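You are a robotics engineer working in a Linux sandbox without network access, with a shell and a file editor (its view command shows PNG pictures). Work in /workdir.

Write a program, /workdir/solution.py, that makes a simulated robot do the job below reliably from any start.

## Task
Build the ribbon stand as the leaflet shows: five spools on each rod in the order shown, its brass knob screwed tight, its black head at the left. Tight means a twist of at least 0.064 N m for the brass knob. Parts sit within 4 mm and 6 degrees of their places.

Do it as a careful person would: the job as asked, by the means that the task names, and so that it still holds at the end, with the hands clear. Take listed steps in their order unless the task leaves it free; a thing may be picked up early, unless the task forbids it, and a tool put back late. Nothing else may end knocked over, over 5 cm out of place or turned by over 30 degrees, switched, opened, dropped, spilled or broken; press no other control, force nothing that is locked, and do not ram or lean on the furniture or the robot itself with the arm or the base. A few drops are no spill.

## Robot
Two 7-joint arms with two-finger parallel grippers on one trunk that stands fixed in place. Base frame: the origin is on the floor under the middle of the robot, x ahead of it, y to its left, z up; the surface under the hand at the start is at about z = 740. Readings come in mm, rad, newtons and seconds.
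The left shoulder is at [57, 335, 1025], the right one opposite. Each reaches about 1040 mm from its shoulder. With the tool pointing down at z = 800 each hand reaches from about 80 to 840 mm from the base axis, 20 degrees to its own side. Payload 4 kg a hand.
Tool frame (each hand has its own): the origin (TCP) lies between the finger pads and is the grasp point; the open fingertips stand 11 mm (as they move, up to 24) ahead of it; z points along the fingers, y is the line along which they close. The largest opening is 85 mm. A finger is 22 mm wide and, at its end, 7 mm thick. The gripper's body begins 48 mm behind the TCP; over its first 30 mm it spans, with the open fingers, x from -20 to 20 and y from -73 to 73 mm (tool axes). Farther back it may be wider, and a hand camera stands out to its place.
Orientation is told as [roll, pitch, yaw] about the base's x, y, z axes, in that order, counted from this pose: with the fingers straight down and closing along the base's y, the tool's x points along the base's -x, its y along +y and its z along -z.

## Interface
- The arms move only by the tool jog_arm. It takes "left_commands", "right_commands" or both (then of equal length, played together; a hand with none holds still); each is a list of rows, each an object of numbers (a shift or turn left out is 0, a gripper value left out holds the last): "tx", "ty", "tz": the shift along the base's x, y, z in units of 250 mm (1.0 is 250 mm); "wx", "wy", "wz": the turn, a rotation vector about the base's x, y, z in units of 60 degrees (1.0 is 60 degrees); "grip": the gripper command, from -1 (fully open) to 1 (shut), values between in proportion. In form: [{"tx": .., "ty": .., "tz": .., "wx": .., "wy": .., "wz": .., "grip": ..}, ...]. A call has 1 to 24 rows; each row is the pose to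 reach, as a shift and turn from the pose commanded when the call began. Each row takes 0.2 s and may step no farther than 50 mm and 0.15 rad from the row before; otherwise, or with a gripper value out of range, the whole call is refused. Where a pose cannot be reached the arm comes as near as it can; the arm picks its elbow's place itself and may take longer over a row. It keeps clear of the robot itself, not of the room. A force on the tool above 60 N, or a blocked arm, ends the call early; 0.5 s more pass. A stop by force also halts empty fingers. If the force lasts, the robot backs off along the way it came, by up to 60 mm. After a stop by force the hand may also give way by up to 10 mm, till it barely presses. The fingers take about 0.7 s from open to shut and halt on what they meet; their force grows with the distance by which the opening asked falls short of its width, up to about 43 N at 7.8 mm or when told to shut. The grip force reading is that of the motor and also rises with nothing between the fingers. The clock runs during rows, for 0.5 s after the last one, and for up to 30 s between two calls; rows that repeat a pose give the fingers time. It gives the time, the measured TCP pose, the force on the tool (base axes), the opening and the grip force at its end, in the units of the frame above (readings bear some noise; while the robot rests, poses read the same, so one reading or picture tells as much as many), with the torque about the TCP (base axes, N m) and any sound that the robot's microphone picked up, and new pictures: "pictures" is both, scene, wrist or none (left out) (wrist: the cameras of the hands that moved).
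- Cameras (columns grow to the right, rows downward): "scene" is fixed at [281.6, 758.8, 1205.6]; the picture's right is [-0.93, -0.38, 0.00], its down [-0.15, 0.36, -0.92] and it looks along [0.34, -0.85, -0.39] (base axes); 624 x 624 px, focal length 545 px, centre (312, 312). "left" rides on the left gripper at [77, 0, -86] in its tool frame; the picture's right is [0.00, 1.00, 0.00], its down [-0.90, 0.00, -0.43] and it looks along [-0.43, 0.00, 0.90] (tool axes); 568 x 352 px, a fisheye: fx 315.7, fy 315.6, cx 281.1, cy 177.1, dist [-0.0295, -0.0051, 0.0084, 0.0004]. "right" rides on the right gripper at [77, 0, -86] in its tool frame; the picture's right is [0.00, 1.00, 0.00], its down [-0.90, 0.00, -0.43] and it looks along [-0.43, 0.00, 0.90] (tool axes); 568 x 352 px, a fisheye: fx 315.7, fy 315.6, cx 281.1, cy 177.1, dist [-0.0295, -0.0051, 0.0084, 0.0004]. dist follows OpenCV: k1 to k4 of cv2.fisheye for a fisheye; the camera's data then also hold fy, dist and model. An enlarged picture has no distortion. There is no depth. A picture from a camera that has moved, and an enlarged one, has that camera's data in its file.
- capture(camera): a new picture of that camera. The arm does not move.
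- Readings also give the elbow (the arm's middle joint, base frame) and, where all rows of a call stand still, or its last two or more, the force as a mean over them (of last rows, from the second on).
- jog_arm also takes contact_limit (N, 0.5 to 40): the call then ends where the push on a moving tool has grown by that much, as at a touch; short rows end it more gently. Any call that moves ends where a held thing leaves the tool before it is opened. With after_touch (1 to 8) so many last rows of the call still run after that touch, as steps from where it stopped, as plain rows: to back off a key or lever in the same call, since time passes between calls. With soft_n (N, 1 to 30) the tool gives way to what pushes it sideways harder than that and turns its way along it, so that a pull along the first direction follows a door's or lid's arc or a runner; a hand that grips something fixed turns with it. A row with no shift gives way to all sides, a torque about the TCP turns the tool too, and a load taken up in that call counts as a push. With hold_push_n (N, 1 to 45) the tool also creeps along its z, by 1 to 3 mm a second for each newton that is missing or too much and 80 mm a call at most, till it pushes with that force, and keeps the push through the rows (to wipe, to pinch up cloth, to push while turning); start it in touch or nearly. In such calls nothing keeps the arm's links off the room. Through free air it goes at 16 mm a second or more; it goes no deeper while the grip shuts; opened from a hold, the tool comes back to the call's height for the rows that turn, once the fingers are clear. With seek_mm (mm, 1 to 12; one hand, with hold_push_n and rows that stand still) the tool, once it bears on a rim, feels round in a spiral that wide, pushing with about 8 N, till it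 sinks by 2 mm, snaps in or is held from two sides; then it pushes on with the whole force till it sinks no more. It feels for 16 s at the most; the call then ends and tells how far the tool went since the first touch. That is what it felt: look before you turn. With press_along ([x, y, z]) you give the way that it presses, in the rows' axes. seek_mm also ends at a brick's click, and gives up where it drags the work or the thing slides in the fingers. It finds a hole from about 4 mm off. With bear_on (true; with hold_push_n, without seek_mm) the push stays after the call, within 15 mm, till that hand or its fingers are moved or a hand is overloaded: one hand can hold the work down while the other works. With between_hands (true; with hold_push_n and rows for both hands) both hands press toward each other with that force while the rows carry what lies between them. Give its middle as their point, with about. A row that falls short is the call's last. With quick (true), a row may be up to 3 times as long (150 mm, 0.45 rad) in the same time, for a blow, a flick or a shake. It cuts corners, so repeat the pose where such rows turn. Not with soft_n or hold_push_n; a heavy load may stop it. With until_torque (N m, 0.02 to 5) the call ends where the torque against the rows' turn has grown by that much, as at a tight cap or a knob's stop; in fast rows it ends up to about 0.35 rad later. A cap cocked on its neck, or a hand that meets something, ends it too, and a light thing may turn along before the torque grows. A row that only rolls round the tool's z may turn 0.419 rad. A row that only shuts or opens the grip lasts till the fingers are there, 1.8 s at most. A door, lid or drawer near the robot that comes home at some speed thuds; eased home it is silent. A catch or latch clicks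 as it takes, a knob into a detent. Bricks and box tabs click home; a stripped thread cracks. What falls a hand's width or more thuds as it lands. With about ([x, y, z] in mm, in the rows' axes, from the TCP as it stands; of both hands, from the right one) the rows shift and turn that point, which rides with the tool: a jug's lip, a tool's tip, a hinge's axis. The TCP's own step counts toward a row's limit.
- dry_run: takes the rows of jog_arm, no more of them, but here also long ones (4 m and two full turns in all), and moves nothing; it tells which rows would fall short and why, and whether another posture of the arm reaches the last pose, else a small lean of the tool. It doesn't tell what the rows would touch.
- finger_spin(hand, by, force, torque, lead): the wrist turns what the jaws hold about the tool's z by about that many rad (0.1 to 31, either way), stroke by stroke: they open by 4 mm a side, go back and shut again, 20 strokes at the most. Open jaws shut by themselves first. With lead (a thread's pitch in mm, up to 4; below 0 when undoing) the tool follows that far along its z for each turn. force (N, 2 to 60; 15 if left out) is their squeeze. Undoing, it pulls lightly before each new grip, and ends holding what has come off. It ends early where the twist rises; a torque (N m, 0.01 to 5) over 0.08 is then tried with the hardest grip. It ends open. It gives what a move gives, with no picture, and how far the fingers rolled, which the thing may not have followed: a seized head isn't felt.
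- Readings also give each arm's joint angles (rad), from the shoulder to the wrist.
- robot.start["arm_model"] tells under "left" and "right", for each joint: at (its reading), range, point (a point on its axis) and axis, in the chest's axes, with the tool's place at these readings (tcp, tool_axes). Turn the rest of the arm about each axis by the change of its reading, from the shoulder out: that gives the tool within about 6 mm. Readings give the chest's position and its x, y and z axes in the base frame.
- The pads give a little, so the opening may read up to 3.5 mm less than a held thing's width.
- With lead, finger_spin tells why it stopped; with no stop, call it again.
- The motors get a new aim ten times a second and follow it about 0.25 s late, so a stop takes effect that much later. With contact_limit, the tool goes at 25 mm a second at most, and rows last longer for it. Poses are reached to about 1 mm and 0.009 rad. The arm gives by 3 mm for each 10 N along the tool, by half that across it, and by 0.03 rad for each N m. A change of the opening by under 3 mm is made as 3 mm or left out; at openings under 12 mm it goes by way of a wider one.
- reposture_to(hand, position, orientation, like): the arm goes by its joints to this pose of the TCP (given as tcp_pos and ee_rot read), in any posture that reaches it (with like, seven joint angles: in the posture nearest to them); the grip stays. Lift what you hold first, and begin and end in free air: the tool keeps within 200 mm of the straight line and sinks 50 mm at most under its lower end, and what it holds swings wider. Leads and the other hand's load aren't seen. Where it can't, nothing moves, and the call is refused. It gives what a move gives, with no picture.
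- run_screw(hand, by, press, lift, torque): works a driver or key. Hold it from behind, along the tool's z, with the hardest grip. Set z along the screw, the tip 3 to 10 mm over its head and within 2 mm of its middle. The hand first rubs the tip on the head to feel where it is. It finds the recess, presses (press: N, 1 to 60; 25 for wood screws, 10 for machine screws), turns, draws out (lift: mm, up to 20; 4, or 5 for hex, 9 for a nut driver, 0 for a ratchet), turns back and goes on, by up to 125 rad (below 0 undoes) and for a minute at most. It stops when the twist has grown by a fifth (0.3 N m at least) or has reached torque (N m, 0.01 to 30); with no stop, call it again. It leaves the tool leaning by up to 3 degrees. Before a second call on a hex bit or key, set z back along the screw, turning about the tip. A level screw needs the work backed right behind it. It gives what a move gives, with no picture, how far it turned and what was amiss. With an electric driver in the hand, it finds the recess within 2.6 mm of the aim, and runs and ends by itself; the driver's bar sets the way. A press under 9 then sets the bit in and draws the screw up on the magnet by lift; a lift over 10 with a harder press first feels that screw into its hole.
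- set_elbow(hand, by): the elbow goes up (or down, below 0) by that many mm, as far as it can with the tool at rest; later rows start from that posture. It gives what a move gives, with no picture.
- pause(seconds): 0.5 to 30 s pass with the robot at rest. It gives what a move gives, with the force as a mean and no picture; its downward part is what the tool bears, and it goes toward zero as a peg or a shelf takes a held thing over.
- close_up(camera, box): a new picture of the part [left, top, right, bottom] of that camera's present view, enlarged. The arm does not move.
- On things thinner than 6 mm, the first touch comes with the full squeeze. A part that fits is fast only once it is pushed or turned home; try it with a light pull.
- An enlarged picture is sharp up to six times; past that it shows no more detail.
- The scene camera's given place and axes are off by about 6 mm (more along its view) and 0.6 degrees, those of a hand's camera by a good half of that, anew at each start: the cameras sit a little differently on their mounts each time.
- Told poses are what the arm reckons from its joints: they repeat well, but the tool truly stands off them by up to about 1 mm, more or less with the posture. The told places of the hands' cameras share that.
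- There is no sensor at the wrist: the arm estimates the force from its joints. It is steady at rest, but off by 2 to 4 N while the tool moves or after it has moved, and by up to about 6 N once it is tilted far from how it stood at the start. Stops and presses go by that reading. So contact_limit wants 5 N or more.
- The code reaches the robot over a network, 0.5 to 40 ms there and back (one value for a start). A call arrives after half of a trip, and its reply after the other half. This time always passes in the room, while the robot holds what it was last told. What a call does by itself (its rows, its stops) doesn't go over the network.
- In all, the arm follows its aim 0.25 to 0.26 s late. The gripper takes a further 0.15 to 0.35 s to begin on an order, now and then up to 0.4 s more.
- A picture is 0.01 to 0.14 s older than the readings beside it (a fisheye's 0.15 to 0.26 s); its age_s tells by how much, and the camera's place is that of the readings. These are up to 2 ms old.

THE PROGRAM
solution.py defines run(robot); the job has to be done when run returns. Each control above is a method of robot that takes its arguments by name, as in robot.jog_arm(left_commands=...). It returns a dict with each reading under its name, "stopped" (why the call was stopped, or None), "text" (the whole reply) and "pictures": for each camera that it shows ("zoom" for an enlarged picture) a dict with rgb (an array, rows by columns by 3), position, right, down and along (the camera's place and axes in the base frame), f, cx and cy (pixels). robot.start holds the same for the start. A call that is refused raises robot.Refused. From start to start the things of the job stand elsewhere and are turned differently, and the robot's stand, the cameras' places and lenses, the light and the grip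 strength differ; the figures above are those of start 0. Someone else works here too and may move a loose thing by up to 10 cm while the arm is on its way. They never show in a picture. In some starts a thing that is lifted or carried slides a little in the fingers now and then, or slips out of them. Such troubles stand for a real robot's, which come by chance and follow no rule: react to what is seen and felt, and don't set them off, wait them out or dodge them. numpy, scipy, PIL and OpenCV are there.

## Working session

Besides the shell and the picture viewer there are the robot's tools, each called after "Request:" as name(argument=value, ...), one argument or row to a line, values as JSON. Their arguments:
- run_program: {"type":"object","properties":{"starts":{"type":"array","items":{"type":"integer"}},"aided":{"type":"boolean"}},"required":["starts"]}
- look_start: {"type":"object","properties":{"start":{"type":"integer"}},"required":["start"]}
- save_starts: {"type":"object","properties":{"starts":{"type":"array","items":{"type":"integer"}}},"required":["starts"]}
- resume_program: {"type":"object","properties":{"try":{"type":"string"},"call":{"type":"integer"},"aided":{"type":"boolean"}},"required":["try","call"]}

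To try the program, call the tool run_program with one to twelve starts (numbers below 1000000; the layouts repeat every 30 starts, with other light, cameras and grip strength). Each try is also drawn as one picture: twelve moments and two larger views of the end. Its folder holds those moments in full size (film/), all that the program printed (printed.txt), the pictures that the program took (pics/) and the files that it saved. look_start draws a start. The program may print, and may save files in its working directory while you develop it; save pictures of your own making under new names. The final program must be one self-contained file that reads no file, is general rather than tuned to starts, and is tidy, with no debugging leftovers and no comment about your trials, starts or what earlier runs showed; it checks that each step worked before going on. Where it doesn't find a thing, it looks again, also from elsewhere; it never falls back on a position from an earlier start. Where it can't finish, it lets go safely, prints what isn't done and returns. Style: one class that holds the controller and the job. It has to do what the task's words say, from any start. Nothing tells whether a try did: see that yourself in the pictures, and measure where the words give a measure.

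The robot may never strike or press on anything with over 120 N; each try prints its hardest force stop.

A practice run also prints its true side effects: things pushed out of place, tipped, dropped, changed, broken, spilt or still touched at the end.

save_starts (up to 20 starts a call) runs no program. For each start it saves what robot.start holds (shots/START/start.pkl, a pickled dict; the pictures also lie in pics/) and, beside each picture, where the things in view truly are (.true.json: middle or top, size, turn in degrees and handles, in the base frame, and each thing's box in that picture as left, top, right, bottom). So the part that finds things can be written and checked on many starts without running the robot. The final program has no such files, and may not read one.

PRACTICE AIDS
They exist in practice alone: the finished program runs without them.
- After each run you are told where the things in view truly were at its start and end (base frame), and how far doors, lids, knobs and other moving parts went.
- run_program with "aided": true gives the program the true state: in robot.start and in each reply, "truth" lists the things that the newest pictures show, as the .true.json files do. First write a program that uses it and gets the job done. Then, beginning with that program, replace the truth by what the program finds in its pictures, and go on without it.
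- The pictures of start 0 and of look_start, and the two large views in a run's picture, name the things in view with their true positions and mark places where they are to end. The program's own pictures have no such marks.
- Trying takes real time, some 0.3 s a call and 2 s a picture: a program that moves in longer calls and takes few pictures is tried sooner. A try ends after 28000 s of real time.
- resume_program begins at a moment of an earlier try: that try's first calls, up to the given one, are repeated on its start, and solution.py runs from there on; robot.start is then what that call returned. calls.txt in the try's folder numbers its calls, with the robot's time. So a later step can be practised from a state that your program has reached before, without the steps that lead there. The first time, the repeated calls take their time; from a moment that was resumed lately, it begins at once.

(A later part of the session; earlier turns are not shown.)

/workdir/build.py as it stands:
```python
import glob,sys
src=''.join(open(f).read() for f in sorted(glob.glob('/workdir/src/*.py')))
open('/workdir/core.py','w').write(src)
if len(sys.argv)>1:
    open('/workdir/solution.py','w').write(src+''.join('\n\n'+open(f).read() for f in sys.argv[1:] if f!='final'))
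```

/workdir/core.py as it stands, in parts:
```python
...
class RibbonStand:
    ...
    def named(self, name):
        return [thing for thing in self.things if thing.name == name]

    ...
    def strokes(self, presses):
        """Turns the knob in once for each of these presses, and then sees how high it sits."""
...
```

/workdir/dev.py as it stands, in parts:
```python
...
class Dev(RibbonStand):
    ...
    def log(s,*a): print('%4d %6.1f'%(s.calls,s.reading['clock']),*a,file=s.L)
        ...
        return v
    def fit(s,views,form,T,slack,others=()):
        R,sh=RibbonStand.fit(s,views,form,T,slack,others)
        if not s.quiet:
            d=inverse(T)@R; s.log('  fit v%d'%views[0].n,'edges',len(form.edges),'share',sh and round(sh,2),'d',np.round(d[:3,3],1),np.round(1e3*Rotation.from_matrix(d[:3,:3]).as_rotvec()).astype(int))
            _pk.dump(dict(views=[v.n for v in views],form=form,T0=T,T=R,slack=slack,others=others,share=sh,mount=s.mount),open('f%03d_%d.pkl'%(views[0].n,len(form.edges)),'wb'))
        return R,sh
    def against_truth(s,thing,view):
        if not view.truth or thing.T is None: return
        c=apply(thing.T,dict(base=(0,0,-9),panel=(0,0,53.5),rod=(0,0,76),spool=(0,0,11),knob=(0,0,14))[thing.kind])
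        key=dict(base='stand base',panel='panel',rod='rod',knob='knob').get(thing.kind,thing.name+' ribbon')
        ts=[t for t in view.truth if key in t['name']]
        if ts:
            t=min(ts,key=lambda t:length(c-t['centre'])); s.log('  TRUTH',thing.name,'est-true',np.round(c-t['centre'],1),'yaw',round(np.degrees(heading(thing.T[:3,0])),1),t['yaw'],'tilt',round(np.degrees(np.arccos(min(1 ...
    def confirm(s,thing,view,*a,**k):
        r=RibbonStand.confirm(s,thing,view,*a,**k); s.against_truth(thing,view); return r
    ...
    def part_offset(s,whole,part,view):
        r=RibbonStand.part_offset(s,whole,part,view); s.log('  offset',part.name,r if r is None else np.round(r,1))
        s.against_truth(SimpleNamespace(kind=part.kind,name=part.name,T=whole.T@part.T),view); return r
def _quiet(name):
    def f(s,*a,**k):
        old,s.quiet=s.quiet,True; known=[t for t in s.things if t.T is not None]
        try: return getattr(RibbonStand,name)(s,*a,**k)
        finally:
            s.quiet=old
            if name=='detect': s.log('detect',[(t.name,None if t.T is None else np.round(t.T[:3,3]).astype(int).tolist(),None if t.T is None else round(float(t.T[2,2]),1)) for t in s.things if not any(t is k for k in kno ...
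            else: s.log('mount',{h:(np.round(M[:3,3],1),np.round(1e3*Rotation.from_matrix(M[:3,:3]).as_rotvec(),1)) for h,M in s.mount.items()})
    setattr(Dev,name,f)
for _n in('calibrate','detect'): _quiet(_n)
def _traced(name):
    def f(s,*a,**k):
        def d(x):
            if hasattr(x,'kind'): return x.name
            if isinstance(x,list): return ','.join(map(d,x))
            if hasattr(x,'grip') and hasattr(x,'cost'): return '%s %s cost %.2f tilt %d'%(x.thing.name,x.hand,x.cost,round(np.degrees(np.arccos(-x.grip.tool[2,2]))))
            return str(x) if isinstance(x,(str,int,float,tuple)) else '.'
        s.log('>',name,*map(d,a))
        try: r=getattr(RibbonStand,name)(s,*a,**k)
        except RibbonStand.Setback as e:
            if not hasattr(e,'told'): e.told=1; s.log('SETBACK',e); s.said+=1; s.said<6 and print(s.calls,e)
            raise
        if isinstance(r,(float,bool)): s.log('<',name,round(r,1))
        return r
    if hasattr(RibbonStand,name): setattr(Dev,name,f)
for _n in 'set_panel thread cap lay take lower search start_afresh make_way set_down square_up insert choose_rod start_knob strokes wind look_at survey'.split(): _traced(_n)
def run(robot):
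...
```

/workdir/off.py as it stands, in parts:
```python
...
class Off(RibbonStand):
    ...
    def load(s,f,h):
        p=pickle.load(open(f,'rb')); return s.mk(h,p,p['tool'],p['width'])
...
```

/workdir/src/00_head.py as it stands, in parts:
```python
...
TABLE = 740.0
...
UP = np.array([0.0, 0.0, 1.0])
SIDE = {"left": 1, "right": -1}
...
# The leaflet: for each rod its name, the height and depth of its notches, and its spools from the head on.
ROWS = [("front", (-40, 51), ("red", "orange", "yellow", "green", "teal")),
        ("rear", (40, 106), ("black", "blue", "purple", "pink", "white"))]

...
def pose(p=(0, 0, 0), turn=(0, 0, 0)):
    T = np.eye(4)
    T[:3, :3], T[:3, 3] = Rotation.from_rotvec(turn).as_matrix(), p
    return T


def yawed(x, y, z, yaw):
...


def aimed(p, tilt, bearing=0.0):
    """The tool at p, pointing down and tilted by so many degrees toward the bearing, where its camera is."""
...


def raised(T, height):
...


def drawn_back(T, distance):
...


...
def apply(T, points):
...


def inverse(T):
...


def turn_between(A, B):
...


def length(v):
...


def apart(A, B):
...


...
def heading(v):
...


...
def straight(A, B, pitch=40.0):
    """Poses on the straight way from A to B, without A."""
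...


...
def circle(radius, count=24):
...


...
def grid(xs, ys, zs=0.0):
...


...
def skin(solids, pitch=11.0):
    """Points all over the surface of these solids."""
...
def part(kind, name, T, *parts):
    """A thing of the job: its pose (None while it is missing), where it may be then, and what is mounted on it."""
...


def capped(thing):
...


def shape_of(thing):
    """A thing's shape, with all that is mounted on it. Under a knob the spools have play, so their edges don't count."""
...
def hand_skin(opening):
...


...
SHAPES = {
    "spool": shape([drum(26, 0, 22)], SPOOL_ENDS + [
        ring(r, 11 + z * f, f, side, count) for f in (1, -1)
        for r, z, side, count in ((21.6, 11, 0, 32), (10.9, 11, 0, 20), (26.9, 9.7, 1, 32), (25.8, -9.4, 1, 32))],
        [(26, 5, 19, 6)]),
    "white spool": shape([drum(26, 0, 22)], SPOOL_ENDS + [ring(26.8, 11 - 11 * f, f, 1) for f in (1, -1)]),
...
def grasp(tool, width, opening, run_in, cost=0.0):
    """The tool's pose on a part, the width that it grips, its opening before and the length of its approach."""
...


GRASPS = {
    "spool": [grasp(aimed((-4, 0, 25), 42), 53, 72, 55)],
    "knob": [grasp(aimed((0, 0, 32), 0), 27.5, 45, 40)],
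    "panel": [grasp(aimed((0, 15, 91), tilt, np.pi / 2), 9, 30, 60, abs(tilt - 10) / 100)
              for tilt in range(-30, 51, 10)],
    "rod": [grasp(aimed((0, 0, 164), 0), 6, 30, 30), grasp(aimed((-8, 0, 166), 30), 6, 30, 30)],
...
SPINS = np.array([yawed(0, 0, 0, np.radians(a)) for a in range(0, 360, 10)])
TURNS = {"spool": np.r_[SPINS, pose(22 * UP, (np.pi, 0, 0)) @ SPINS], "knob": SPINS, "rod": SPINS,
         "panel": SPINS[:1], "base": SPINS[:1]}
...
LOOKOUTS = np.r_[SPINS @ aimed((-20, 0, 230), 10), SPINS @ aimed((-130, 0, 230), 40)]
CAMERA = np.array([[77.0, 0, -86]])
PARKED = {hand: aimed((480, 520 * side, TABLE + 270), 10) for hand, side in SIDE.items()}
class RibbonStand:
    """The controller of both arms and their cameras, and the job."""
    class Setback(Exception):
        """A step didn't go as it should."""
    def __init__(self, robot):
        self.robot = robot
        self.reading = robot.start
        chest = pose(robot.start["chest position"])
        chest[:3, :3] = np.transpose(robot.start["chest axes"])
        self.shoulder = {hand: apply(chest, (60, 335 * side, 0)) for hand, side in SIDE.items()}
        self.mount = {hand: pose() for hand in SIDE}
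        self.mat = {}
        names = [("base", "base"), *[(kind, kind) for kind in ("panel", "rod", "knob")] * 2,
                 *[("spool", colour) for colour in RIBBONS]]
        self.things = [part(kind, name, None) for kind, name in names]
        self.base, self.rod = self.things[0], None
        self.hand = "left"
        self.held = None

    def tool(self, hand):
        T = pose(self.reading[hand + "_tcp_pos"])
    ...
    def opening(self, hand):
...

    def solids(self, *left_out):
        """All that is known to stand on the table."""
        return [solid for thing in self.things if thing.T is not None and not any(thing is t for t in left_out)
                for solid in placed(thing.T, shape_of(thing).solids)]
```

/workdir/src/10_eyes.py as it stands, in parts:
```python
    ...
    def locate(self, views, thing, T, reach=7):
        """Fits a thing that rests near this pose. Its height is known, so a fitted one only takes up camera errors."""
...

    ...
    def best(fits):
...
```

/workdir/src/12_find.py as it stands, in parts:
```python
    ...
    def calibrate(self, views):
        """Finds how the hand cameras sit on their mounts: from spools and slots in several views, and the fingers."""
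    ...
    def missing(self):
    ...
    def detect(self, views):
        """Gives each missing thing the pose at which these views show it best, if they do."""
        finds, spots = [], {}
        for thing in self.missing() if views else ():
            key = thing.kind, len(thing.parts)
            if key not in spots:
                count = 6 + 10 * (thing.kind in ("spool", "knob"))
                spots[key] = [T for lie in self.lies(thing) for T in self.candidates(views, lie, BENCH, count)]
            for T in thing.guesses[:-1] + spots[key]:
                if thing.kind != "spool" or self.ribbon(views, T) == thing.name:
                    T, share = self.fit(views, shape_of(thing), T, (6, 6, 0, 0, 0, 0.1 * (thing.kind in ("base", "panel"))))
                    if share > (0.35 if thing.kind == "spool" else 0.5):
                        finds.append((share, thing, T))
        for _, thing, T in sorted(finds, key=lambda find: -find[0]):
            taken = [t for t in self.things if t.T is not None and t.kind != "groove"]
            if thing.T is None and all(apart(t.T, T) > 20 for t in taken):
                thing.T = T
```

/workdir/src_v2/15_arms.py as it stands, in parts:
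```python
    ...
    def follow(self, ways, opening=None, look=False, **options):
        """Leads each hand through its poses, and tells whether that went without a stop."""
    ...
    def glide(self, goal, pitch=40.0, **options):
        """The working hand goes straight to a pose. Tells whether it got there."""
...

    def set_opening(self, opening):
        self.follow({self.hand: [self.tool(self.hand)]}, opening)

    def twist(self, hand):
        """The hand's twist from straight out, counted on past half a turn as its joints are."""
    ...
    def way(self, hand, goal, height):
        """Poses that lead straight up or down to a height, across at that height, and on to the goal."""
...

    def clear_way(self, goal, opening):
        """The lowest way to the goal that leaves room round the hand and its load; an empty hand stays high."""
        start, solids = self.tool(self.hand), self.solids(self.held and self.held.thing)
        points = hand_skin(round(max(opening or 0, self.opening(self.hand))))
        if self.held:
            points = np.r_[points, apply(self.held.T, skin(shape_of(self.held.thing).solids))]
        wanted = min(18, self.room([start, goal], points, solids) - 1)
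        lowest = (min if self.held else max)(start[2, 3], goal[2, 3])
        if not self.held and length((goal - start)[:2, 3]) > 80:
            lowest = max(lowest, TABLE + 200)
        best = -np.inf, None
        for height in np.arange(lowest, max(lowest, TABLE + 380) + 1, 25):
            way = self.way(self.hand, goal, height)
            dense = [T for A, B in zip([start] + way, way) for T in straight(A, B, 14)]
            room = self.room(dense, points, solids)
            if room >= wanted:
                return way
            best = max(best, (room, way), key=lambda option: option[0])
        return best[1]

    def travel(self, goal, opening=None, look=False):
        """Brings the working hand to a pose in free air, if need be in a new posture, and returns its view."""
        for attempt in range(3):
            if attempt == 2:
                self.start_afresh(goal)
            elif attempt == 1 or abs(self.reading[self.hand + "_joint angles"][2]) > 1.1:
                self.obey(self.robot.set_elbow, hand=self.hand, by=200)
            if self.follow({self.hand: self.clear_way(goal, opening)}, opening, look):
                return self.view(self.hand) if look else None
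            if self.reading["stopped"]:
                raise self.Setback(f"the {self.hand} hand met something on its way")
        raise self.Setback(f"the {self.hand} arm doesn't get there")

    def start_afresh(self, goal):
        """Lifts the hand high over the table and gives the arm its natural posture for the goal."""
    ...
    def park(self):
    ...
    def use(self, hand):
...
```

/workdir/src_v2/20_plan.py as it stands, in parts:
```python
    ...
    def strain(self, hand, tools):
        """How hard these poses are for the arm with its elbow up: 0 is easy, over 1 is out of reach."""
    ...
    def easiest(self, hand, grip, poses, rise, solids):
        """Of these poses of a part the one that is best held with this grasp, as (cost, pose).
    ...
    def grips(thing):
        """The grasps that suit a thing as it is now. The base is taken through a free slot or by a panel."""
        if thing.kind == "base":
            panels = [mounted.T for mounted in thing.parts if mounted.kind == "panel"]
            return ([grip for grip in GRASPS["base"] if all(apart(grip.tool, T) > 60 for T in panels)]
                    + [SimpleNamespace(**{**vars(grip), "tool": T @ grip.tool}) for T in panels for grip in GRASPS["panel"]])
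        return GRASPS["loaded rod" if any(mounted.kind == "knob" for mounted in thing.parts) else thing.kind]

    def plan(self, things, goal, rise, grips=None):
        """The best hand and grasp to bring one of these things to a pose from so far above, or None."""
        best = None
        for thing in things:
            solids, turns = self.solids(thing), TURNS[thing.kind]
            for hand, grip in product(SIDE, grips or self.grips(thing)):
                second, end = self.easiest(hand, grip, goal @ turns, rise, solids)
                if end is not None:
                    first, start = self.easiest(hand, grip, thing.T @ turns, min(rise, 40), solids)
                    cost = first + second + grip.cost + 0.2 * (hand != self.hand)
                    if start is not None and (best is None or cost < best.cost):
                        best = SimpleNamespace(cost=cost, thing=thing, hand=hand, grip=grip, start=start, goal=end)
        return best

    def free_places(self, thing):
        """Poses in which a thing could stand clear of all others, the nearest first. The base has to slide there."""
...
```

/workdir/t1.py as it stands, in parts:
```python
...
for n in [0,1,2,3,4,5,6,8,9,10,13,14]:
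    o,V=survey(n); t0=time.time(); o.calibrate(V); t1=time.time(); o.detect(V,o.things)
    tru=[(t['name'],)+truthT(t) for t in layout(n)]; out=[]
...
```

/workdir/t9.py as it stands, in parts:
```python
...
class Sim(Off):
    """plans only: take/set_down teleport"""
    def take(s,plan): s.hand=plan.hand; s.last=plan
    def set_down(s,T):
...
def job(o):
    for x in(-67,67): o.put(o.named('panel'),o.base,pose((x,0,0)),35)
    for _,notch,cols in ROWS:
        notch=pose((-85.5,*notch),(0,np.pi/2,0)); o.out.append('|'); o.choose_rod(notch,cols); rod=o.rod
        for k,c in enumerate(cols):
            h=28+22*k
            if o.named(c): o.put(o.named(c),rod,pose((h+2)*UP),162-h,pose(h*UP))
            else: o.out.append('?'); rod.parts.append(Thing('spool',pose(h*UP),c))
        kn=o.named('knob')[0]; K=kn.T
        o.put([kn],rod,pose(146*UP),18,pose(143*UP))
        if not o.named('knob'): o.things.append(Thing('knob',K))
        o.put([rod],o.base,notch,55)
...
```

```bash
cd /workdir; ls runs | tail -20; for r in runs/022_*; do echo $r; cat $r/printed.txt | cut -c1-150; grep -n -i "twist\|rolled" $r/log.txt | cut -c1-600; done
```

```text
017_start6
017_start8
017_start9
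018_start0
018_start10
018_start12
018_start7
019_start14
019_start7
020_start1
020_start10
020_start12
020_start7
021_start13
021_start17
021_start18
022_start0
022_start2
022_start6
023_start10
runs/022_start0
start rel 34 z 903 rodyaw -82
p5 F6.9 rel 55 z 898 rodyaw -92
p5 F9.1 rel 173 z 897 rodyaw -147
p5 F9.7 rel 169 z 897 rodyaw -81
p8 F13.2 dz -1.2 rel 163 z 897 rodyaw -14
hold12 F10.6 dz 0.0 rel 163 z 897 rodyaw -106
hold15 F16.7 dz -0.6 rel 160 z 897 rodyaw 165
hold17 F16.9 dz -0.9 rel 161 z 897 rodyaw 73
[np.float64(0.61), np.float64(0.95), np.float64(1.64)]
hold plan 0.6103392223911233
held rel 160 z 897 rodyaw 74
undone rel 218 z 897 rodyaw 74
spin None rel 165 z 897 rodyaw 73
spin 0.1 rel 162 z 897 rodyaw 74
spin 0.15 rel 161 z 897 rodyaw 73
spin 0.25 rel 162 z 897 rodyaw 73
spin 0.4 rel 162 z 897 rodyaw 73
148: 108  262.1     l  p [536  51 915] q [ 0.3  0.7 -0.3  1.3  0.2  1.1 -0.3] ez 1350 F [-1.2, 0.9, 1.1] Tz 0.04 w 40.7 fingers rolled: 1.274 | strokes: 4 | stopped: it turns too hard, or the strokes slip, at about 0.53 N m
151: 111  275.0     l  p [536  51 915] q [ 0.3  0.7 -0.3  1.3  0.2  1.1 -0.3] ez 1349 F [-0.8, 1.8, 0.8] Tz -0.02 w 40.7 fingers rolled: 0.035 | strokes: 2 | stopped: the twist at the wrist rose to the torque asked for
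154: 114  287.7     l  p [536  51 915] q [ 0.3  0.7 -0.4  1.3  0.2  1.2 -0.2] ez 1347 F [-0.3, 1.0, 1.0] Tz -0.08 w 40.7 fingers rolled: 0.035 | strokes: 2 | stopped: the twist at the wrist rose to the torque asked for
157: 117  300.3     l  p [536  51 916] q [ 0.3  0.7 -0.4  1.3  0.2  1.2 -0.1] ez 1346 F [-0.9, 1.3, 0.3] Tz -0.03 w 41.2 fingers rolled: 0.035 | strokes: 2 | stopped: the twist at the wrist rose to the torque asked for
160: 120  313.3     l  p [536  51 916] q [ 0.3  0.7 -0.4  1.3  0.3  1.2  0.2] ez 1342 F [-0.6, 0.5, 0.7] Tz -0.02 w 40.7 fingers rolled: 0.192 | strokes: 2 | stopped: the twist at the wrist rose to the torque asked for
runs/022_start2
5 the knob isn't where it was
EXC Setback("the knob isn't where it was")
runs/022_start6
start rel 359 z 903 rodyaw 45
p5 F7.6 rel 31 z 898 rodyaw 26
p5 F7.5 rel 167 z 897 rodyaw -49
p5 F6.2 rel 162 z 897 rodyaw 20
p8 F11.1 dz -0.6 rel 155 z 897 rodyaw 95
hold12 F10.6 dz -0.3 rel 155 z 897 rodyaw 3
hold15 F14.8 dz -0.1 rel 154 z 897 rodyaw -87
hold17 F14.4 dz -0.4 rel 155 z 897 rodyaw -178
[inf, np.float64(1.26), np.float64(1.42)]
hold plan 1.2641084351686307
held rel 154 z 897 rodyaw -178
undone rel 212 z 897 rodyaw -178
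spin None rel 156 z 897 rodyaw -178
spin 0.1 rel 156 z 897 rodyaw -178
spin 0.15 rel 156 z 897 rodyaw -178
spin 0.25 rel 155 z 897 rodyaw -178
spin 0.4 rel 156 z 897 rodyaw -178
147: 107  260.0     l  p [472   9 916] q [ 0.5  0.6 -0.3  1.4  0.2  1.1 -0.3] ez 1365 F [-1.8, -0.2, 1.4] Tz -0.11 w 41.1 fingers rolled: 1.292 | strokes: 4 | stopped: it turns too hard, or the strokes slip, at about 0.57 N m
150: 110  272.5     l  p [472   9 916] q [ 0.5  0.6 -0.3  1.4  0.2  1.1 -0.2] ez 1365 F [-1.4, 1.5, 0.2] Tz -0.12 w 40.8 fingers rolled: 0.017 | strokes: 2 | stopped: the twist at the wrist rose to the torque asked for
153: 113  285.4     l  p [471   9 916] q [ 0.5  0.6 -0.3  1.4  0.2  1.1 -0.1] ez 1364 F [-0.5, -0.2, -0.8] Tz -0.03 w 40.8 fingers rolled: 0.035 | strokes: 2 | stopped: the twist at the wrist rose to the torque asked for
156: 116  298.4     l  p [472   9 915] q [ 0.5  0.6 -0.3  1.4  0.2  1.1 -0. ] ez 1362 F [-1.4, 0.3, -0.9] Tz -0.2 w 41.1 fingers rolled: 0.035 | strokes: 2 | stopped: the twist at the wrist rose to the torque asked for
159: 119  311.4     l  p [472  10 916] q [ 0.4  0.7 -0.4  1.4  0.3  1.1  0.3] ez 1359 F [-2.5, 1.8, -0.3] Tz -0.12 w 41.1 fingers rolled: 0.192 | strokes: 2 | stopped: the twist at the wrist rose to the torque asked for
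```

```bash
cd /workdir; cat > src/30_job.py <<'EOF'

    # ---- Knowing where things are

    def survey(self, aside):
        """Both hands look the table over from several places, so far from its middle. Returns their views."""
        views, working = [], self.hand
        for x, tilt, share in ((560, 10, 0.5), (650, 25, 0), (500, 10, 0)):
            ways = {}
            for hand, side in SIDE.items():
                goal = aimed((x, aside * side, TABLE + 300), tilt, share * self.twist(hand))
                ways[hand] = self.way(hand, goal, max(goal[2, 3], self.tool(hand)[2, 3]))
            if self.follow(ways, 85, look=True):
                views += [self.view(hand) for hand in SIDE]
        self.follow({hand: self.way(hand, PARKED[hand], TABLE + 300) for hand in SIDE if hand != working})
        return views

    def look_round(self):
        views = [self.view(hand) for hand in SIDE] + self.survey(220)
        self.calibrate(views)
        self.detect(views)
        self.search()
        self.things += [part("groove", "groove", panel.T) for panel in self.known("panel")]

    def look_at(self, point):
        """Views of a spot on the table from three sides."""
        tools, views = raised(pose((*point[:2], TABLE)), self.overhang()) @ LOOKOUTS, []
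        if not self.held:
            self.use(min(SIDE, key=lambda hand: self.strain(hand, tools).min() + 0.2 * (hand != self.hand)))
        strains = self.strain(self.hand, tools)
        while len(views) < 3 and strains.min() < 1:
            tool = tools[strains.argmin()]
            views.append(self.travel(tool, None if self.held else 85, look=True))
            strains[length(apply(tools, CAMERA)[:, 0] - apply(tool, CAMERA)) < 100] = 1
        return views

    def review(self, views):
        """Finds missing things in these views, and those that the views show to have left their places."""
        self.detect(views)
        for thing in self.standing():
            if self.locate(views, thing, thing.T)[1] < 0.25:
                self.lose(thing)
        self.detect(views)

    def search(self):
        """Looks for all that is missing round where it was last seen, and then all over the table."""
        for thing in self.missing():
            if thing.T is None and thing.guesses:
                self.review(self.look_at(thing.guesses[-1][:3, 3]))
        for aside in (220, 400):
            if self.missing():
                self.put_back()
                self.park()
                self.review(self.survey(aside))

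    def known(self, name):
        """The loose things of this name whose places are known."""
        things = [thing for thing in self.things if thing.name == name and thing.T is not None]
        if not things:
            raise self.Setback(f"the {name} is nowhere to be seen")
        return things

    def confirm(self, thing, view):
        """Corrects a thing's pose from a near view; it counts as missing if it isn't where it was."""
        T, share = self.locate([view], thing, thing.T)
        if not share > 0.7:
            T, share = self.best([(T, share)] + [self.locate([view], thing, pose(p) @ thing.T) for p in circle(12, 8)])
        found_again = thing.guesses and apart(thing.guesses[-1], thing.T) < 4
        if not share > (0.35 if found_again else 0.65 if thing.kind in ("base", "panel") else 0.45):
            self.lose(thing)
            raise self.Setback(f"the {thing.name} isn't where it was")
        thing.T = T

    # ---- Taking and placing

    def grip(self, thing, grip):
        """Looks at a thing from close by and puts the open fingers round it."""
        self.confirm(thing, self.travel(drawn_back(thing.T @ grip.tool, grip.run_in), grip.opening, look=True))
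        tool = thing.T @ grip.tool
        entry = drawn_back(tool, grip.run_in - 10)
        self.follow({self.hand: straight(self.tool(self.hand), entry) + straight(entry, tool, 10)}, contact_limit=10)
        if apart(self.tool(self.hand), tool) > 3:
            self.miss(thing, grip, f"the fingers met something on their way to the {thing.name}")

    def squeeze(self, thing, grip):
        self.set_opening(0)
        if abs(self.opening(self.hand) - grip.width) > 3.5:
            self.miss(thing, grip, f"the fingers missed the {thing.name}")

    def miss(self, thing, grip, reason):
        self.lose(thing)
        self.back_off(grip)
        raise self.Setback(reason)

    def take(self, plan):
        """Grips a thing as planned and, unless it is the base, lifts it."""
        thing, grip = plan.thing, plan.grip
        self.use(plan.hand)
        thing.T = plan.start
        self.grip(thing, grip)
        self.squeeze(thing, grip)
        off = inverse(self.tool(self.hand)) @ thing.T @ grip.tool
        T = pose(off[:3, 3] * (1, 0, 1), turn_between(pose(), off) * (0, 1, 0)) @ inverse(grip.tool)
        self.held = SimpleNamespace(thing=thing, grip=grip, T=T, origin=thing.T, goal=plan.goal, misses=0)
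        if thing is not self.base:
            self.glide(raised(self.tool(self.hand), 45), 15)

    def back_off(self, grip):
        """Opens the fingers, draws them back and returns the view from there."""
        self.held = None
        self.set_opening(grip.opening)
        return self.glance(drawn_back(self.tool(self.hand), grip.run_in))

    def refit(self, view):
        """Finds how the held thing sits in the fingers. Returns how far it has slid, or NaN if that isn't seen."""
        thing, frame = self.held.thing, view.tool
        form, others = shape_of(thing), self.solids(thing)
        fits = [self.fit([view], form, thing.T, (1, 0.5, 1, 0, 0.008, 0), others, frame)]
        if not fits[0][1] > 0.9:
            for step, turn in product(grid([0, -7, 7], [0], [0, -7, 7, 14, 21]), (0, 0.05)):
                start = pose(frame[:3, :3] @ step) @ thing.T
                T, share = self.fit([view], form, start, (4, 0.5, 4, 0, turn, 0), others, frame)
                fits.append((T, share - 0.03 - min(1.5 * length(turn_between(start, T)), 0.08)))
        T, share = self.best(fits)
        if not share > 0.45:
            return np.nan
        slid = apart(T @ inverse(thing.T) @ frame, frame)
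        thing.T, self.held.T = T, inverse(frame) @ T
        return slid

    def present(self, T):
        """Brings the held thing to a pose. Returns the view from there and how far the thing had slid."""
        slides = []
        while len(slides) < 3 and (not slides or slides[-1] > 2.5):
            view = self.travel(T @ inverse(self.held.T), look=True)
            slides.append(self.refit(view))
        return view, sum(slides)

    def lower(self, T, height, force=8):
        """Lowers the held thing to a pose, feeling its way from so far above. Returns how far short it stopped."""
        thing, tool = self.held.thing, T @ inverse(self.held.T)
        above = raised(tool, height)
        self.glide(raised(tool, max(height, thing.T[2, 3] - T[2, 3])), 25)
        self.glide(above, 10)
        self.follow({self.hand: straight(above, tool, 5)}, contact_limit=force)
        return thing.T[2, 3] - T[2, 3]

    def settle(self, T, height, short):
        """Lowers the held thing and tells whether it got to within so much of the pose, allowing for a slide."""
        if self.lower(T, height) > short:
            self.refit(self.glance(self.tool(self.hand)))
        return self.held.thing.T[2, 3] - T[2, 3] <= short

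    def insert(self, T):
        """Lowers the held panel into its slots, feeling round for them if it lands on their rims."""
        if not self.settle(T, 21, 8):
            self.follow({self.hand: [self.tool(self.hand)] * 2}, hold_push_n=8, seek_mm=5, press_along=[0, 0, -1])
        return self.held.thing.T[2, 3] - T[2, 3] < 4

    def withdraw(self, height, reason):
        """Lifts the held thing off again after a miss, till it is so high over its goal."""
        self.held.misses += 1
        self.glide(raised(self.tool(self.hand), self.held.goal[2, 3] + height - self.held.thing.T[2, 3]), 15)
        raise self.Setback(reason)

    def let_go(self, T, *beneath):
        """Lets go of the held thing and sees whether it stays in this pose, and the things beneath in theirs."""
        thing, grip = self.held.thing, self.held.grip
        thing.T = T
        view = self.back_off(grip)
        for seen in (thing, *beneath):
            self.confirm(seen, view)

    def set_down(self, T):
        """Puts the held thing down and lets go of it."""
        thing, self.held.goal = self.held.thing, T
        if thing is self.base:
            self.glide(T @ inverse(self.held.T), 10)
        else:
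            self.present(raised(T, 40))
            if thing.kind == "panel":
                self.insert(T)
            else:
                self.lower(raised(T, -1), 20, 6)
        self.let_go(T)

    def put_back(self):
        if self.held:
            self.set_down(self.held.origin)

    def make_way(self, things, outlook):
        """Moves the first of these things for which that helps to a place where outlook() gives a good plan."""
        for thing in [thing for thing in things if thing.kind != "panel"]:
            options, start = [], thing.T
            for T in self.free_places(thing):
                thing.T = T
                later = outlook()
                thing.T = start
                move = later and self.plan([thing], T, 1 if thing is self.base else 40)
                if move:
                    options.append((later.cost + 0.5 * move.cost + 0.02 * len(options), move))
                if len(options) == 12:
                    break
            if options:
                move = min(options, key=lambda option: option[0])[1]
                self.take(move)
                return self.set_down(move.goal)

    def fetch(self, things, whole, seat, rise):
        """Takes one of these things so that it can go to its seat on the whole. Returns the seat as it is turned."""
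        if self.held:
            thing = self.held.thing
            goal = self.easiest(self.hand, self.held.grip, whole.T @ seat @ TURNS[thing.kind], rise, self.solids(thing))[1]
            if thing.name == things[0].name and goal is not None and self.held.misses < (6 if thing.kind == "panel" else 2):
                return inverse(whole.T) @ goal
            self.put_back()

        def outlook():
            return self.plan(things, whole.T @ seat, rise)

        if not outlook():
            self.make_way([*things, whole], outlook)
        plan = outlook()
        if not plan:
            raise self.Setback(f"there is no way to bring the {things[0].name} to the {whole.name}")
        self.take(plan)
        return inverse(whole.T) @ plan.goal

    def hover(self, whole, seat, rise, aside=0):
        """Holds the part over its seat, or so far short of it, finds both in the picture and tells how far it slid."""
        view, slid = self.present(raised(whole.T @ seat, rise) @ pose((-aside, 0, 0)))
        self.confirm(whole, view)
        self.held.goal = whole.T @ seat
        if np.isnan(slid) and self.held.thing.kind != "panel":
            self.held.misses += 1
            raise self.Setback(f"the {self.held.thing.name} doesn't sit in the fingers as it should")
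        return slid

    def assemble(self, name, whole, seat, bring):
        """Brings a thing of this name to its seat on the whole, unless one sits there, and counts it as a part."""
        def seated():
            return [thing for thing in self.standing() if thing.name == name
                    and apart(thing.T @ TURNS[thing.kind], whole.T @ seat).min() < 10
                    and abs(thing.T[:3, 2] @ (whole.T @ seat)[:3, 2]) > 0.95]

        self.known(whole.name)
        if not seated():
            bring(self.known(name), whole, seat)
        if not seated():
            raise self.Setback(f"the {name} doesn't sit on the {whole.name}")
        thing = seated()[0]
        self.things = [other for other in self.things if other is not thing]
        thing.T = seat
        whole.parts.append(thing)

    # ---- The steps

    def square_up(self, seat):
        """Stands the held panel on the base, beside its slots, and takes a new grip with the fingers round it."""
        beside = self.base.T @ pose(seat[:3, 3] * 0.7 + 16 * UP)
        self.lower(raised(beside, -10), 30)
        self.set_opening(14)
        self.glide(beside @ self.held.grip.tool, 5)
        self.set_opening(0)
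        self.held.T = inverse(self.tool(self.hand)) @ beside
        self.glide(raised(self.tool(self.hand), 29), 10)

    def bring_panel(self, panels, base, seat):
        self.fetch(panels, base, seat, 45)
        if not self.hover(base, seat, 45) < 2.5 or self.held.misses % 2:
            self.square_up(seat)
            self.hover(base, seat, 45)
        if not self.insert(base.T @ seat):
            self.withdraw(45, "the panel's tabs don't go into their slots")
        self.let_go(base.T @ seat, base)

    def bring_spool(self, spools, rod, seat):
        rise = 162 - seat[2, 3]
        above = self.fetch(spools, rod, raised(seat, 2), rise)
        self.hover(rod, above, rise, 75)
        if not self.settle(rod.T @ above, rise - 6, 6):
            self.withdraw(rise + 4, f"the {spools[0].name} spool doesn't go down the rod")
        self.let_go(rod.T @ seat, rod)

    def bring_knob(self, knobs, rod, seat):
        """Starts the knob on the rod's thread, and tries with a light lift whether the rod hangs on it."""
        pressed = self.fetch(knobs, rod, raised(seat, -2), 25)
        self.hover(rod, pressed, 25, 40)
        self.lower(rod.T @ pressed, 14, 5)
        self.wind(8)
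        resting, knob = self.tool(self.hand), self.held.thing
        rod.T = pose((*knob.T[:2, 3], TABLE))
        view = self.glance(raised(resting, 8))
        hanging, standing = (self.locate([view], rod, raised(rod.T, height), 1.5)[1] for height in (8, 0))
        if standing > hanging:
            self.withdraw(25, "the knob doesn't catch the rod's thread")
        self.glide(resting, 4)
        self.let_go(rod.T @ seat, rod)

    def bring_rod(self, rods, base, seat):
        seat = self.fetch(rods, base, seat, 55)
        self.hover(base, seat, 55)
        if not self.settle(raised(base.T @ seat, -1), 45, 5):
            self.withdraw(55, "the rod doesn't go into its notches")
        self.let_go(base.T @ seat, base)

    def choose_rod(self, name, notch, colours):
        """Names the rod that is easier to load and to take up afterwards, and moves it if it has to be."""
        self.put_back()
        rods, knobs, first, (base,) = map(self.known, ("rod", "knob", colours[0], "base"))

        def outlook(rod):
            plans = [self.plan(first, rod.T @ pose(30 * UP), 132)]
            rod.parts = [part("spool", colour, pose((28 + 22 * k) * UP)) for k, colour in enumerate(colours)]
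            plans += [self.plan(knobs, rod.T @ pose(146 * UP), 25),
                      self.plan([rod], base.T @ notch, 55, GRASPS["loaded rod"])]
            rod.parts = []
            return SimpleNamespace(cost=sum(plan.cost for plan in plans)) if all(plans) else None

        rod = min(rods, key=lambda rod: getattr(outlook(rod), "cost", np.inf))
        if not outlook(rod):
            self.make_way([rod], lambda: outlook(rod))
        rod.name = name

    def mount_on(self, whole, name, seat, bring):
        self.assemble(name, self.known(whole)[0], seat, bring)

    def wind(self, push):
        """Turns the gripped knob as far as the wrist goes, pressing the rod on the table. Returns the push felt."""
        start, turn = self.tool(self.hand), self.twist(self.hand) + 2.6
        angles = np.r_[0, np.linspace(0, turn, min(int(turn / 0.24) + 2, 23))]
        self.follow({self.hand: [start @ yawed(0, 0, 0, angle) for angle in angles]}, hold_push_n=push)
        felt = self.reading[self.hand + "_ft_force"][2]
        self.glide(raised(self.tool(self.hand), 0.55 * push))
        return felt

    def tighten(self, name):
        """Screws the knob down in strokes. The table's friction holds the pressed rod till the knob is tight."""
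        rod, = self.known(name)
        grip = grasp(aimed((0, 0, 178), 0), 27.5, 45, 40)
        cost, T, hand = min(((*self.easiest(hand, grip, rod.T @ SPINS, 1, self.solids(rod)), hand) for hand in SIDE),
                            key=lambda option: option[0] + 0.5 * (option[2] != self.hand))
        if T is None:
            raise self.Setback("the knob is out of reach")
        self.use(hand)
        rod.T = T
        self.grip(rod, grip)
        pushes = []
        while len(pushes) < 14 and (sum(push > 5 for push in pushes) < 9 or pushes[-1] < 12):
            start, turn = self.tool(hand), 2.6 - self.twist(hand)
            start[2, 3] = (rod.T @ grip.tool)[2, 3]
            self.follow({hand: [start @ yawed(0, 0, 0, -a) for a in np.linspace(0, turn, int(turn / 0.26) + 2)]})
            self.squeeze(rod, grip)
            pushes.append(self.wind(15))
            self.set_opening(38)
        rod.T = pose((*self.tool(hand)[:2, 3], TABLE))
        view = self.back_off(grip)
        knob, share = self.fit([view], SHAPES["knob"], rod.T @ pose(145 * UP), (0.5, 0.5, 5, 0, 0, 0))
        if pushes[-1] < 12 or not share > 0.45 or knob[2, 3] > TABLE + 146:
            self.confirm(rod, view)
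            raise self.Setback("the knob doesn't screw down")
        rod.parts[-1].T = pose(143 * UP)
        self.confirm(rod, view)

    def steps(self):
        """The leaflet's steps, each as what it does, a method and its arguments."""
        for side, x in (("left", -67), ("right", 67)):
            yield f"setting the {side} panel", self.mount_on, "base", "panel", pose((x, 0, 0)), self.bring_panel
        for rod, (y, z), colours in ROWS:
            notch = pose((-85.5, y, z), (0, np.pi / 2, 0))
            yield f"choosing the {rod}", self.choose_rod, rod, notch, colours
            for k, colour in enumerate(colours):
                yield f"threading the {colour} spool", self.mount_on, rod, colour, pose((28 + 22 * k) * UP), self.bring_spool
            yield f"starting the knob on the {rod}", self.mount_on, rod, "knob", pose(148 * UP), self.bring_knob
            yield f"tightening the knob on the {rod}", self.tighten, rod
            yield f"laying the {rod} into its notches", self.mount_on, "base", rod, notch, self.bring_rod

    def attempt(self, step, *arguments):
        for _ in range(10):
            try:
                self.search()
                return step(*arguments)
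            except self.Setback as setback:
                reason = setback
        raise reason

    def build(self):
        left = list(self.steps())
        try:
            self.look_round()
            while left:
                self.attempt(*left[0][1:])
                del left[0]
        except self.Setback as setback:
            print(f"Stopped, as {setback}. Not done: {', '.join(step[0] for step in left)}.")
        for clear_up in (self.put_back, self.release, self.park):
            try:
                clear_up()
            except self.Setback as setback:
                print(f"While clearing up, {setback}.")

    def release(self):
        """Lowers whatever is still held till it rests on something, and lets go of it."""
        if self.held:
            tool = self.tool(self.hand)
            self.glide(raised(tool, TABLE + 20 - tool[2, 3]), 10, contact_limit=6)
            self.back_off(self.held.grip)


def run(robot):
    RibbonStand(robot).build()
EOF
python3 - <<'EOF'
import re
def sub(f,a,b,n=1):
    s=open(f).read(); assert s.count(a)>=1,(f,a); open(f,'w').write(s.replace(a,b) if n==0 else s.replace(a,b,n))
sub('src/00_head.py','ROWS = [("front",','ROWS = [("front rod",'); sub('src/00_head.py','("rear", (40','("rear rod", (40')
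sub('src/00_head.py','self.base, self.rod = self.things[0], None','self.base = self.things[0]')
sub('src/00_head.py','''    def solids(self, *left_out):''','''    def standing(self):
        """The things whose places are known and which aren't in a hand."""
        return [thing for thing in self.things
                if thing.T is not None and thing.kind != "groove" and not (self.held and thing is self.held.thing)]

    def solids(self, *left_out):''')
sub('src/12_find.py','thing.guesses[:-1] + spots[key]','thing.guesses + spots[key]')
sub('src/12_find.py','''                    T, share = self.fit(views, shape_of(thing), T, (6, 6, 0, 0, 0, 0.1 * (thing.kind in ("base", "panel"))))
''','''                    slack = 6, 6, 0, 0, 0, 0.1 * (thing.kind in ("base", "panel"))
                    T, share = self.fit(views, shape_of(thing), T, slack, self.solids())
''')
sub('src/12_find.py','''            taken = [t for t in self.things if t.T is not None and t.kind != "groove"]
            if thing.T is None and all(apart(t.T, T) > 20 for t in taken):''','''            if thing.T is None and all(apart(other.T, T) > 20 for other in self.standing()):''')
sub('src/15_arms.py','''                self.held = None
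                self.lose(thing)
''','''                thing.T[2, 3] = self.held.origin[2, 3]
                self.lose(thing, self.held.goal)
                self.held = None
''')
sub('src/15_arms.py','''    def set_opening(self''','''    def glance(self, goal):
        """The working hand goes straight toward a pose, and returns its view from where it got."""
        if not self.glide(goal, 20, look=True):
            self.glide(self.tool(self.hand), look=True)
        return self.view(self.hand)

    def set_opening(self''')
sub('src/15_arms.py','''    def clear_way(self''','''    def load(self):
        """Points all over the held thing, in the tool's frame."""
        return apply(self.held.T, skin(shape_of(self.held.thing).solids)) if self.held else np.zeros((0, 3))

    def overhang(self):
        return length(self.load()).max(initial=20) - 20

    def clear_way(self''')
sub('src/15_arms.py','''        points = hand_skin(round(max(opening or 0, self.opening(self.hand))))
        if self.held:
            points = np.r_[points, apply(self.held.T, skin(shape_of(self.held.thing).solids))]
        wanted = min(18,''','''        points = np.r_[hand_skin(round(max(opening or 0, self.opening(self.hand)))), self.load()]
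        wanted = min(25,''')
sub('src/15_arms.py','''        if not self.held and length((goal - start)[:2, 3]) > 80:
            lowest = max(lowest, TABLE + 200)''','''        if (self.missing() or not self.held) and length((goal - start)[:2, 3]) > 80:
            lowest = max(lowest, TABLE + 200 + self.overhang())''')
sub('src/15_arms.py','''an empty hand stays high."""''','''else the roomiest.

        An empty hand stays high, and so does any hand while a thing is missing.
        """''')
sub('src/15_arms.py','''            if self.reading["stopped"]:
                raise''','''            if self.reading["stopped"]:
                for thing in self.standing():
                    if length((thing.T - self.tool(self.hand))[:2, 3]) < 150:
                        self.lose(thing)
                raise''')
sub('src/20_plan.py','GRASPS["loaded rod" if any(mounted.kind == "knob" for mounted in thing.parts) else thing.kind]','GRASPS["loaded rod" if capped(thing) else thing.kind]')
sub('src/20_plan.py','min(rise, 40)','min(rise, 45)')
# dev
s=open('dev.py').read()
a=s.index('    def fit(s,views'); b=s.index('    def against_truth')
s=s[:a]+'''    def fit(s,views,form,T,slack,others=(),frame=None):
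        R,sh=RibbonStand.fit(s,views,form,T,slack,others,frame)
        if not s.quiet:
            s.log('  fit v%d'%views[0].n,'edges',len(form.edges),'share',round(sh,2),'d',np.round((R-T)[:3,3],1),np.round(1e3*turn_between(T,R)).astype(int),'z',round(R[2,3]-TABLE,1))
        return R,sh
'''+s[b:]
a=s.index('    def confirm(s'); b=s.index('def _quiet')
s=s[:a]+'''    def spied(s,name,*a):
        old,s.quiet=s.quiet,True; s.shares=shares=[]; fit=s.fit
        def spy(*a,**k):
            r=fit(*a,**k); shares.append(np.nan_to_num(r[1])); return r
        s.fit=spy
        try: return getattr(RibbonStand,name)(s,*a)
        finally: s.quiet=old; del s.fit
    def confirm(s,thing,view):
        T0=thing.T
        try: s.spied('confirm',thing,view)
        finally: s.log('  confirm v%d'%view.n,thing.name,'+%d'%len(thing.parts),'share0 %.2f max %.2f'%(s.shares[0],max(s.shares)),'' if thing.T is None else np.round((thing.T-T0)[:3,3],1),s.against_truth(thing,view))
    def refit(s,view):
        T0=s.held.T; r=s.spied('refit',view); d=s.held.T@inverse(T0)
        s.log('  refit v%d'%view.n,s.held.thing.name,round(r,1),'share0 %.2f max %.2f'%(s.shares[0],max(s.shares)),np.round(d[:3,3],1),np.round(1e3*turn_between(pose(),d)).astype(int),s.against_truth(s.held.thing,view)); return r
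    def lose(s,thing,*g):
        s.log('  lose',thing.name,np.round(thing.T[:3,3])); RibbonStand.lose(s,thing,*g)
'''+s[b:]
s=s.replace("if not view.truth or thing.T is None: return\n","if not view.truth or thing.T is None: return ''\n")
s=s.replace("; s.log('  TRUTH',thing.name,'est-true',np.round(c-t['centre'],1),'yaw',round(np.degrees(heading(thing.T[:3,0])),1),t['yaw'],'tilt',round(np.degrees(np.arccos(min(1,thing.T[2,2]))),1),t.get('tilt'))","; return 'TRUTH %s yaw %.1f %s tilt %.1f %s'%(np.round(c-t['centre'],1),np.degrees(heading(thing.T[:3,0])),t['yaw'],np.degrees(np.arccos(np.clip(thing.T[2,2],-1,1))),t.get('tilt'))\n        return ''")
s=s.replace("for _n in('calibrate','detect'): _quiet(_n)","for _n in('calibrate','detect','review'): _quiet(_n)").replace("            else: s.log('mount'","            elif name=='calibrate': s.log('mount'")
s=s.replace("'set_panel thread cap lay take lower search start_afresh make_way set_down square_up insert choose_rod start_knob strokes wind look_at survey'","'mount_on tighten take lower start_afresh make_way set_down square_up insert choose_rod wind look_at survey release stand_up'")
s=s.replace("if isinstance(r,(float,bool)):","if isinstance(r,(float,bool,np.bool_)):").replace("round(r,1))\n        return r\n    if hasattr","round(float(r),1))\n        return r\n    if hasattr")
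open('dev.py','w').write(s)
sub('t1.py','o.detect(V,o.things)','o.detect(V)')
EOF
python3 t1.py
```

```text
0 4.4 8.8 ba0.7(0.89) pa0.4(0.89) ro0.8(0.86) kn0.7(0.86) pa0.9(0.87) ro0.8(0.79) kn53.1(0.80) re0.8(0.80) or0.0(0.90) ye0.3(0.94) gr0.4(0.95) te1.0(0.77) bl0.4(0.92) bl0.5(0.89) pu0.9(0.85) pi0.6(0.94) wh1.2(0.66)
1 4.3 8.8 ba0.4(0.87) pa0.4(0.74) ro0.5(0.95) kn0.9(0.87) pa0.4(0.71) ro0.3(0.82) kn147.5(0.86) re1.1(0.78) or1.3(0.88) ye1.1(0.88) gr1.6(0.92) te0.4(0.77) bl0.8(0.83) bl1.0(0.83) pu0.8(0.88) pi0.6(0.83) wh0.7(0.69)
2 4.4 9.0 ba1.1(0.88) pa0.8(0.81) ro0.5(0.92) kn0.5(0.89) pa0.6(0.81) ro0.5(0.89) kn138.0(0.85) re2.3(0.88) or1.1(0.90) ye1.4(0.91) gr1.5(0.94) te1.8(0.81) bl1.1(0.93) bl1.1(0.75) pu1.0(0.91) pi1.8(0.92) wh3.5(0.90)
3 4.5 8.8 ba0.9(0.88) pa0.6(0.64) ro0.7(0.94) kn121.0(0.82) pa1.1(0.56) ro0.4(0.90) kn0.3(0.57) re0.5(0.76) or0.4(0.90) ye0.4(0.91) gr1.1(0.92) te0.7(0.79) bl1.0(0.95) bl1.2(0.91) pu0.7(0.89) pi0.6(0.90) wh0.8(0.80)
4 4.6 8.9 ba0.8(0.89) pa0.3(0.87) ro0.7(0.93) kn110.9(0.79) pa0.5(0.83) ro0.7(0.92) kn1.1(0.74) re1.0(0.92) or0.9(0.92) ye1.2(0.78) gr0.9(0.93) te1.0(0.98) bl0.7(0.94) bl1.2(0.80) pu0.6(0.73) pi1.0(0.84) wh0.3(0.89)
5 4.7 9.2 ba0.4(0.77) pa0.9(0.68) ro1.2(0.78) kn95.2(0.80) pa1.1(0.67) ro1.7(0.77) kn1.8(0.74) re0.8(0.74) or0.7(0.90) ye1.2(0.91) gr0.3(0.94) te1.5(0.80) bl0.5(0.85) bl0.6(0.79) pu1.8(0.83) pi1.1(0.90) wh2.0(0.89)
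6 5.3 9.2 ba0.3(0.83) pa1.3(0.87) ro0.9(0.81) kn125.7(0.84) pa0.9(0.82) ro0.1(0.72) kn0.4(0.80) re0.3(0.94) or0.2(0.93) ye0.8(0.78) gr0.5(0.91) te0.2(0.94) bl0.7(0.92) bl1.1(0.82) pu0.8(0.85) pi1.6(0.89) wh1.2(0.93)
8 4.8 10.1 ba0.8(0.83) pa1.7(0.67) ro1.6(0.93) kn86.5(0.88) pa0.9(0.62) ro1.3(0.83) kn1.7(0.81) re2.7(0.58) or2.1(0.88) ye1.2(0.91) gr1.2(0.90) te2.3(0.71) bl2.1(0.77) bl1.6(0.94) pu1.5(0.87) pi2.5(0.86) wh2.7(0.70)
9 4.8 9.0 ba0.3(0.80) pa0.9(0.89) ro1.1(0.80) kn1.5(0.77) pa1.0(0.89) ro0.7(0.79) kn103.2(0.73) re1.4(0.68) or1.0(0.92) ye0.5(0.83) gr0.2(0.92) te0.5(0.68) bl0.9(0.94) bl0.2(0.82) pu0.8(0.70) pi0.4(0.88) wh0.6(0.86)
10 4.5 10.1 ba0.5(0.85) pa1.2(0.79) ro0.3(0.85) kn1.2(0.79) pa0.4(0.66) ro0.9(0.85) kn120.5(0.75) re1.4(0.95) or1.3(0.94) ye0.8(0.81) gr1.2(0.93) te1.1(0.74) bl1.0(0.89) bl0.9(0.91) pu0.5(0.91) pi1.1(0.89) wh2.1(0.68)
13 5.0 9.6 ba0.7(0.90) pa0.9(0.88) ro1.1(0.90) kn177.3(0.82) pa0.6(0.79) ro0.5(0.87) kn0.6(0.80) re0.8(0.88) or0.3(0.90) ye0.8(0.83) gr0.9(0.93) te0.9(0.77) bl0.6(0.94) bl0.9(0.93) pu0.7(0.82) pi0.7(0.91) wh0.5(0.37)
14 4.9 8.9 ba0.5(0.89) pa0.8(0.79) ro0.7(0.90) kn115.7(0.87) pa0.2(0.65) ro0.7(0.80) kn0.4(0.84) re1.1(0.96) or0.8(0.95) ye1.2(0.76) gr0.5(0.78) te1.0(0.94) bl1.1(0.93) bl0.6(0.94) pu1.4(0.97) pi1.4(0.92) wh1.8(0.90)
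```

```bash
cd /workdir; python3 - <<'EOF'
s=open('t9.py').read()
s=s.replace("o.choose_rod(notch,cols); rod=o.rod","o.choose_rod(_,notch,cols); rod=o.named(_)[0]").replace("pose((x,0,0)),35)","pose((x,0,0)),45)").replace("pose(146*UP),18,","pose(146*UP),25,")
s=s.replace("    def take(s,plan)","    def named(s,n): return [t for t in s.things if t.name==n]\n    def take(s,plan)")
open('t9.py','w').write(s)
EOF
python3 t9.py 0 1 2 3 4 5 6 7 8 9 > /tmp/a.txt 2>&1 & sleep 2; python3 t9.py 10 11 12 13 14 15 16 17 18 19; wait; cat /tmp/a.txt; python3 build.py dev.py
```

```text
10 r1.4 r0.7 | r r r r r l l0.7 | r r r r r l l0.6  t4
11 l1.4 r1.3 | r r r r r l r0.6 | r r l r r l l0.5  t4
12 l0.8 l0.1 | r r r r r l l1.2 | l l l r r l l1.1  t4
13 l1.2 l0.2 | r r r r r l l0.9 | r r l r r l l0.8  t4
14 r2.5 [base l 144 0] l1.1 | l r l r r l l0.7 | l l l r r l l0.5  t5
15 r1.2 r1.0 | r r l r r l l1.0 | r r l r r l l0.5  t5
16 [base l 0 80] r1.9 [base r 50 80] l0.9 | r r l l l l l0.6 | r r r r r l r0.9  t8
17 r1.5 l1.3 | r r r r r l l0.7 | r r l r r l l0.3  t4
18 r1.4 r0.9 | r r r r r l r0.9 | r r l r r l l0.4  t4
19 [base l 30 20] l1.3 l0.5 | r r r r r l l0.8 | r l l r r l l0.8  t4
 0 l0.9 l1.0 | r r r r r l r0.8 | r r l r r l r0.7  t4
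 1 [base r 72 60] l1.4 l0.8 | r r r r r l r1.1 | r r l r r l l1.4  t7
 2 l0.9 l0.9 | r r r r r l r0.6 | r r l r r l r0.6  t4
 3 r2.5 [base l 0 60] l1.0 | r r r r r l r0.8 | r r l r r l r0.7  t6
 4 l1.7 l0.5 | r r l r l l r1.1 | r r l l r l r0.7  t3
 5 l1.8 r2.3 | r r r r r l r0.8 | r r l r r l l0.4  t4
 6 l1.7 l0.4 | r r l l l l r1.3 | r r l l r l r1.1  t5
 7 l1.0 l0.5 | r r r r l l l0.9 | r r l r r l l0.6  t4
 8 r2.3 l1.9 | r r r r r l r1.1 | r r l r r l r0.5  t4
 9 r1.1 r0.6 | r r l l l l l1.7 | [rod r 163 0] r r l l r l r0.4  t8
```

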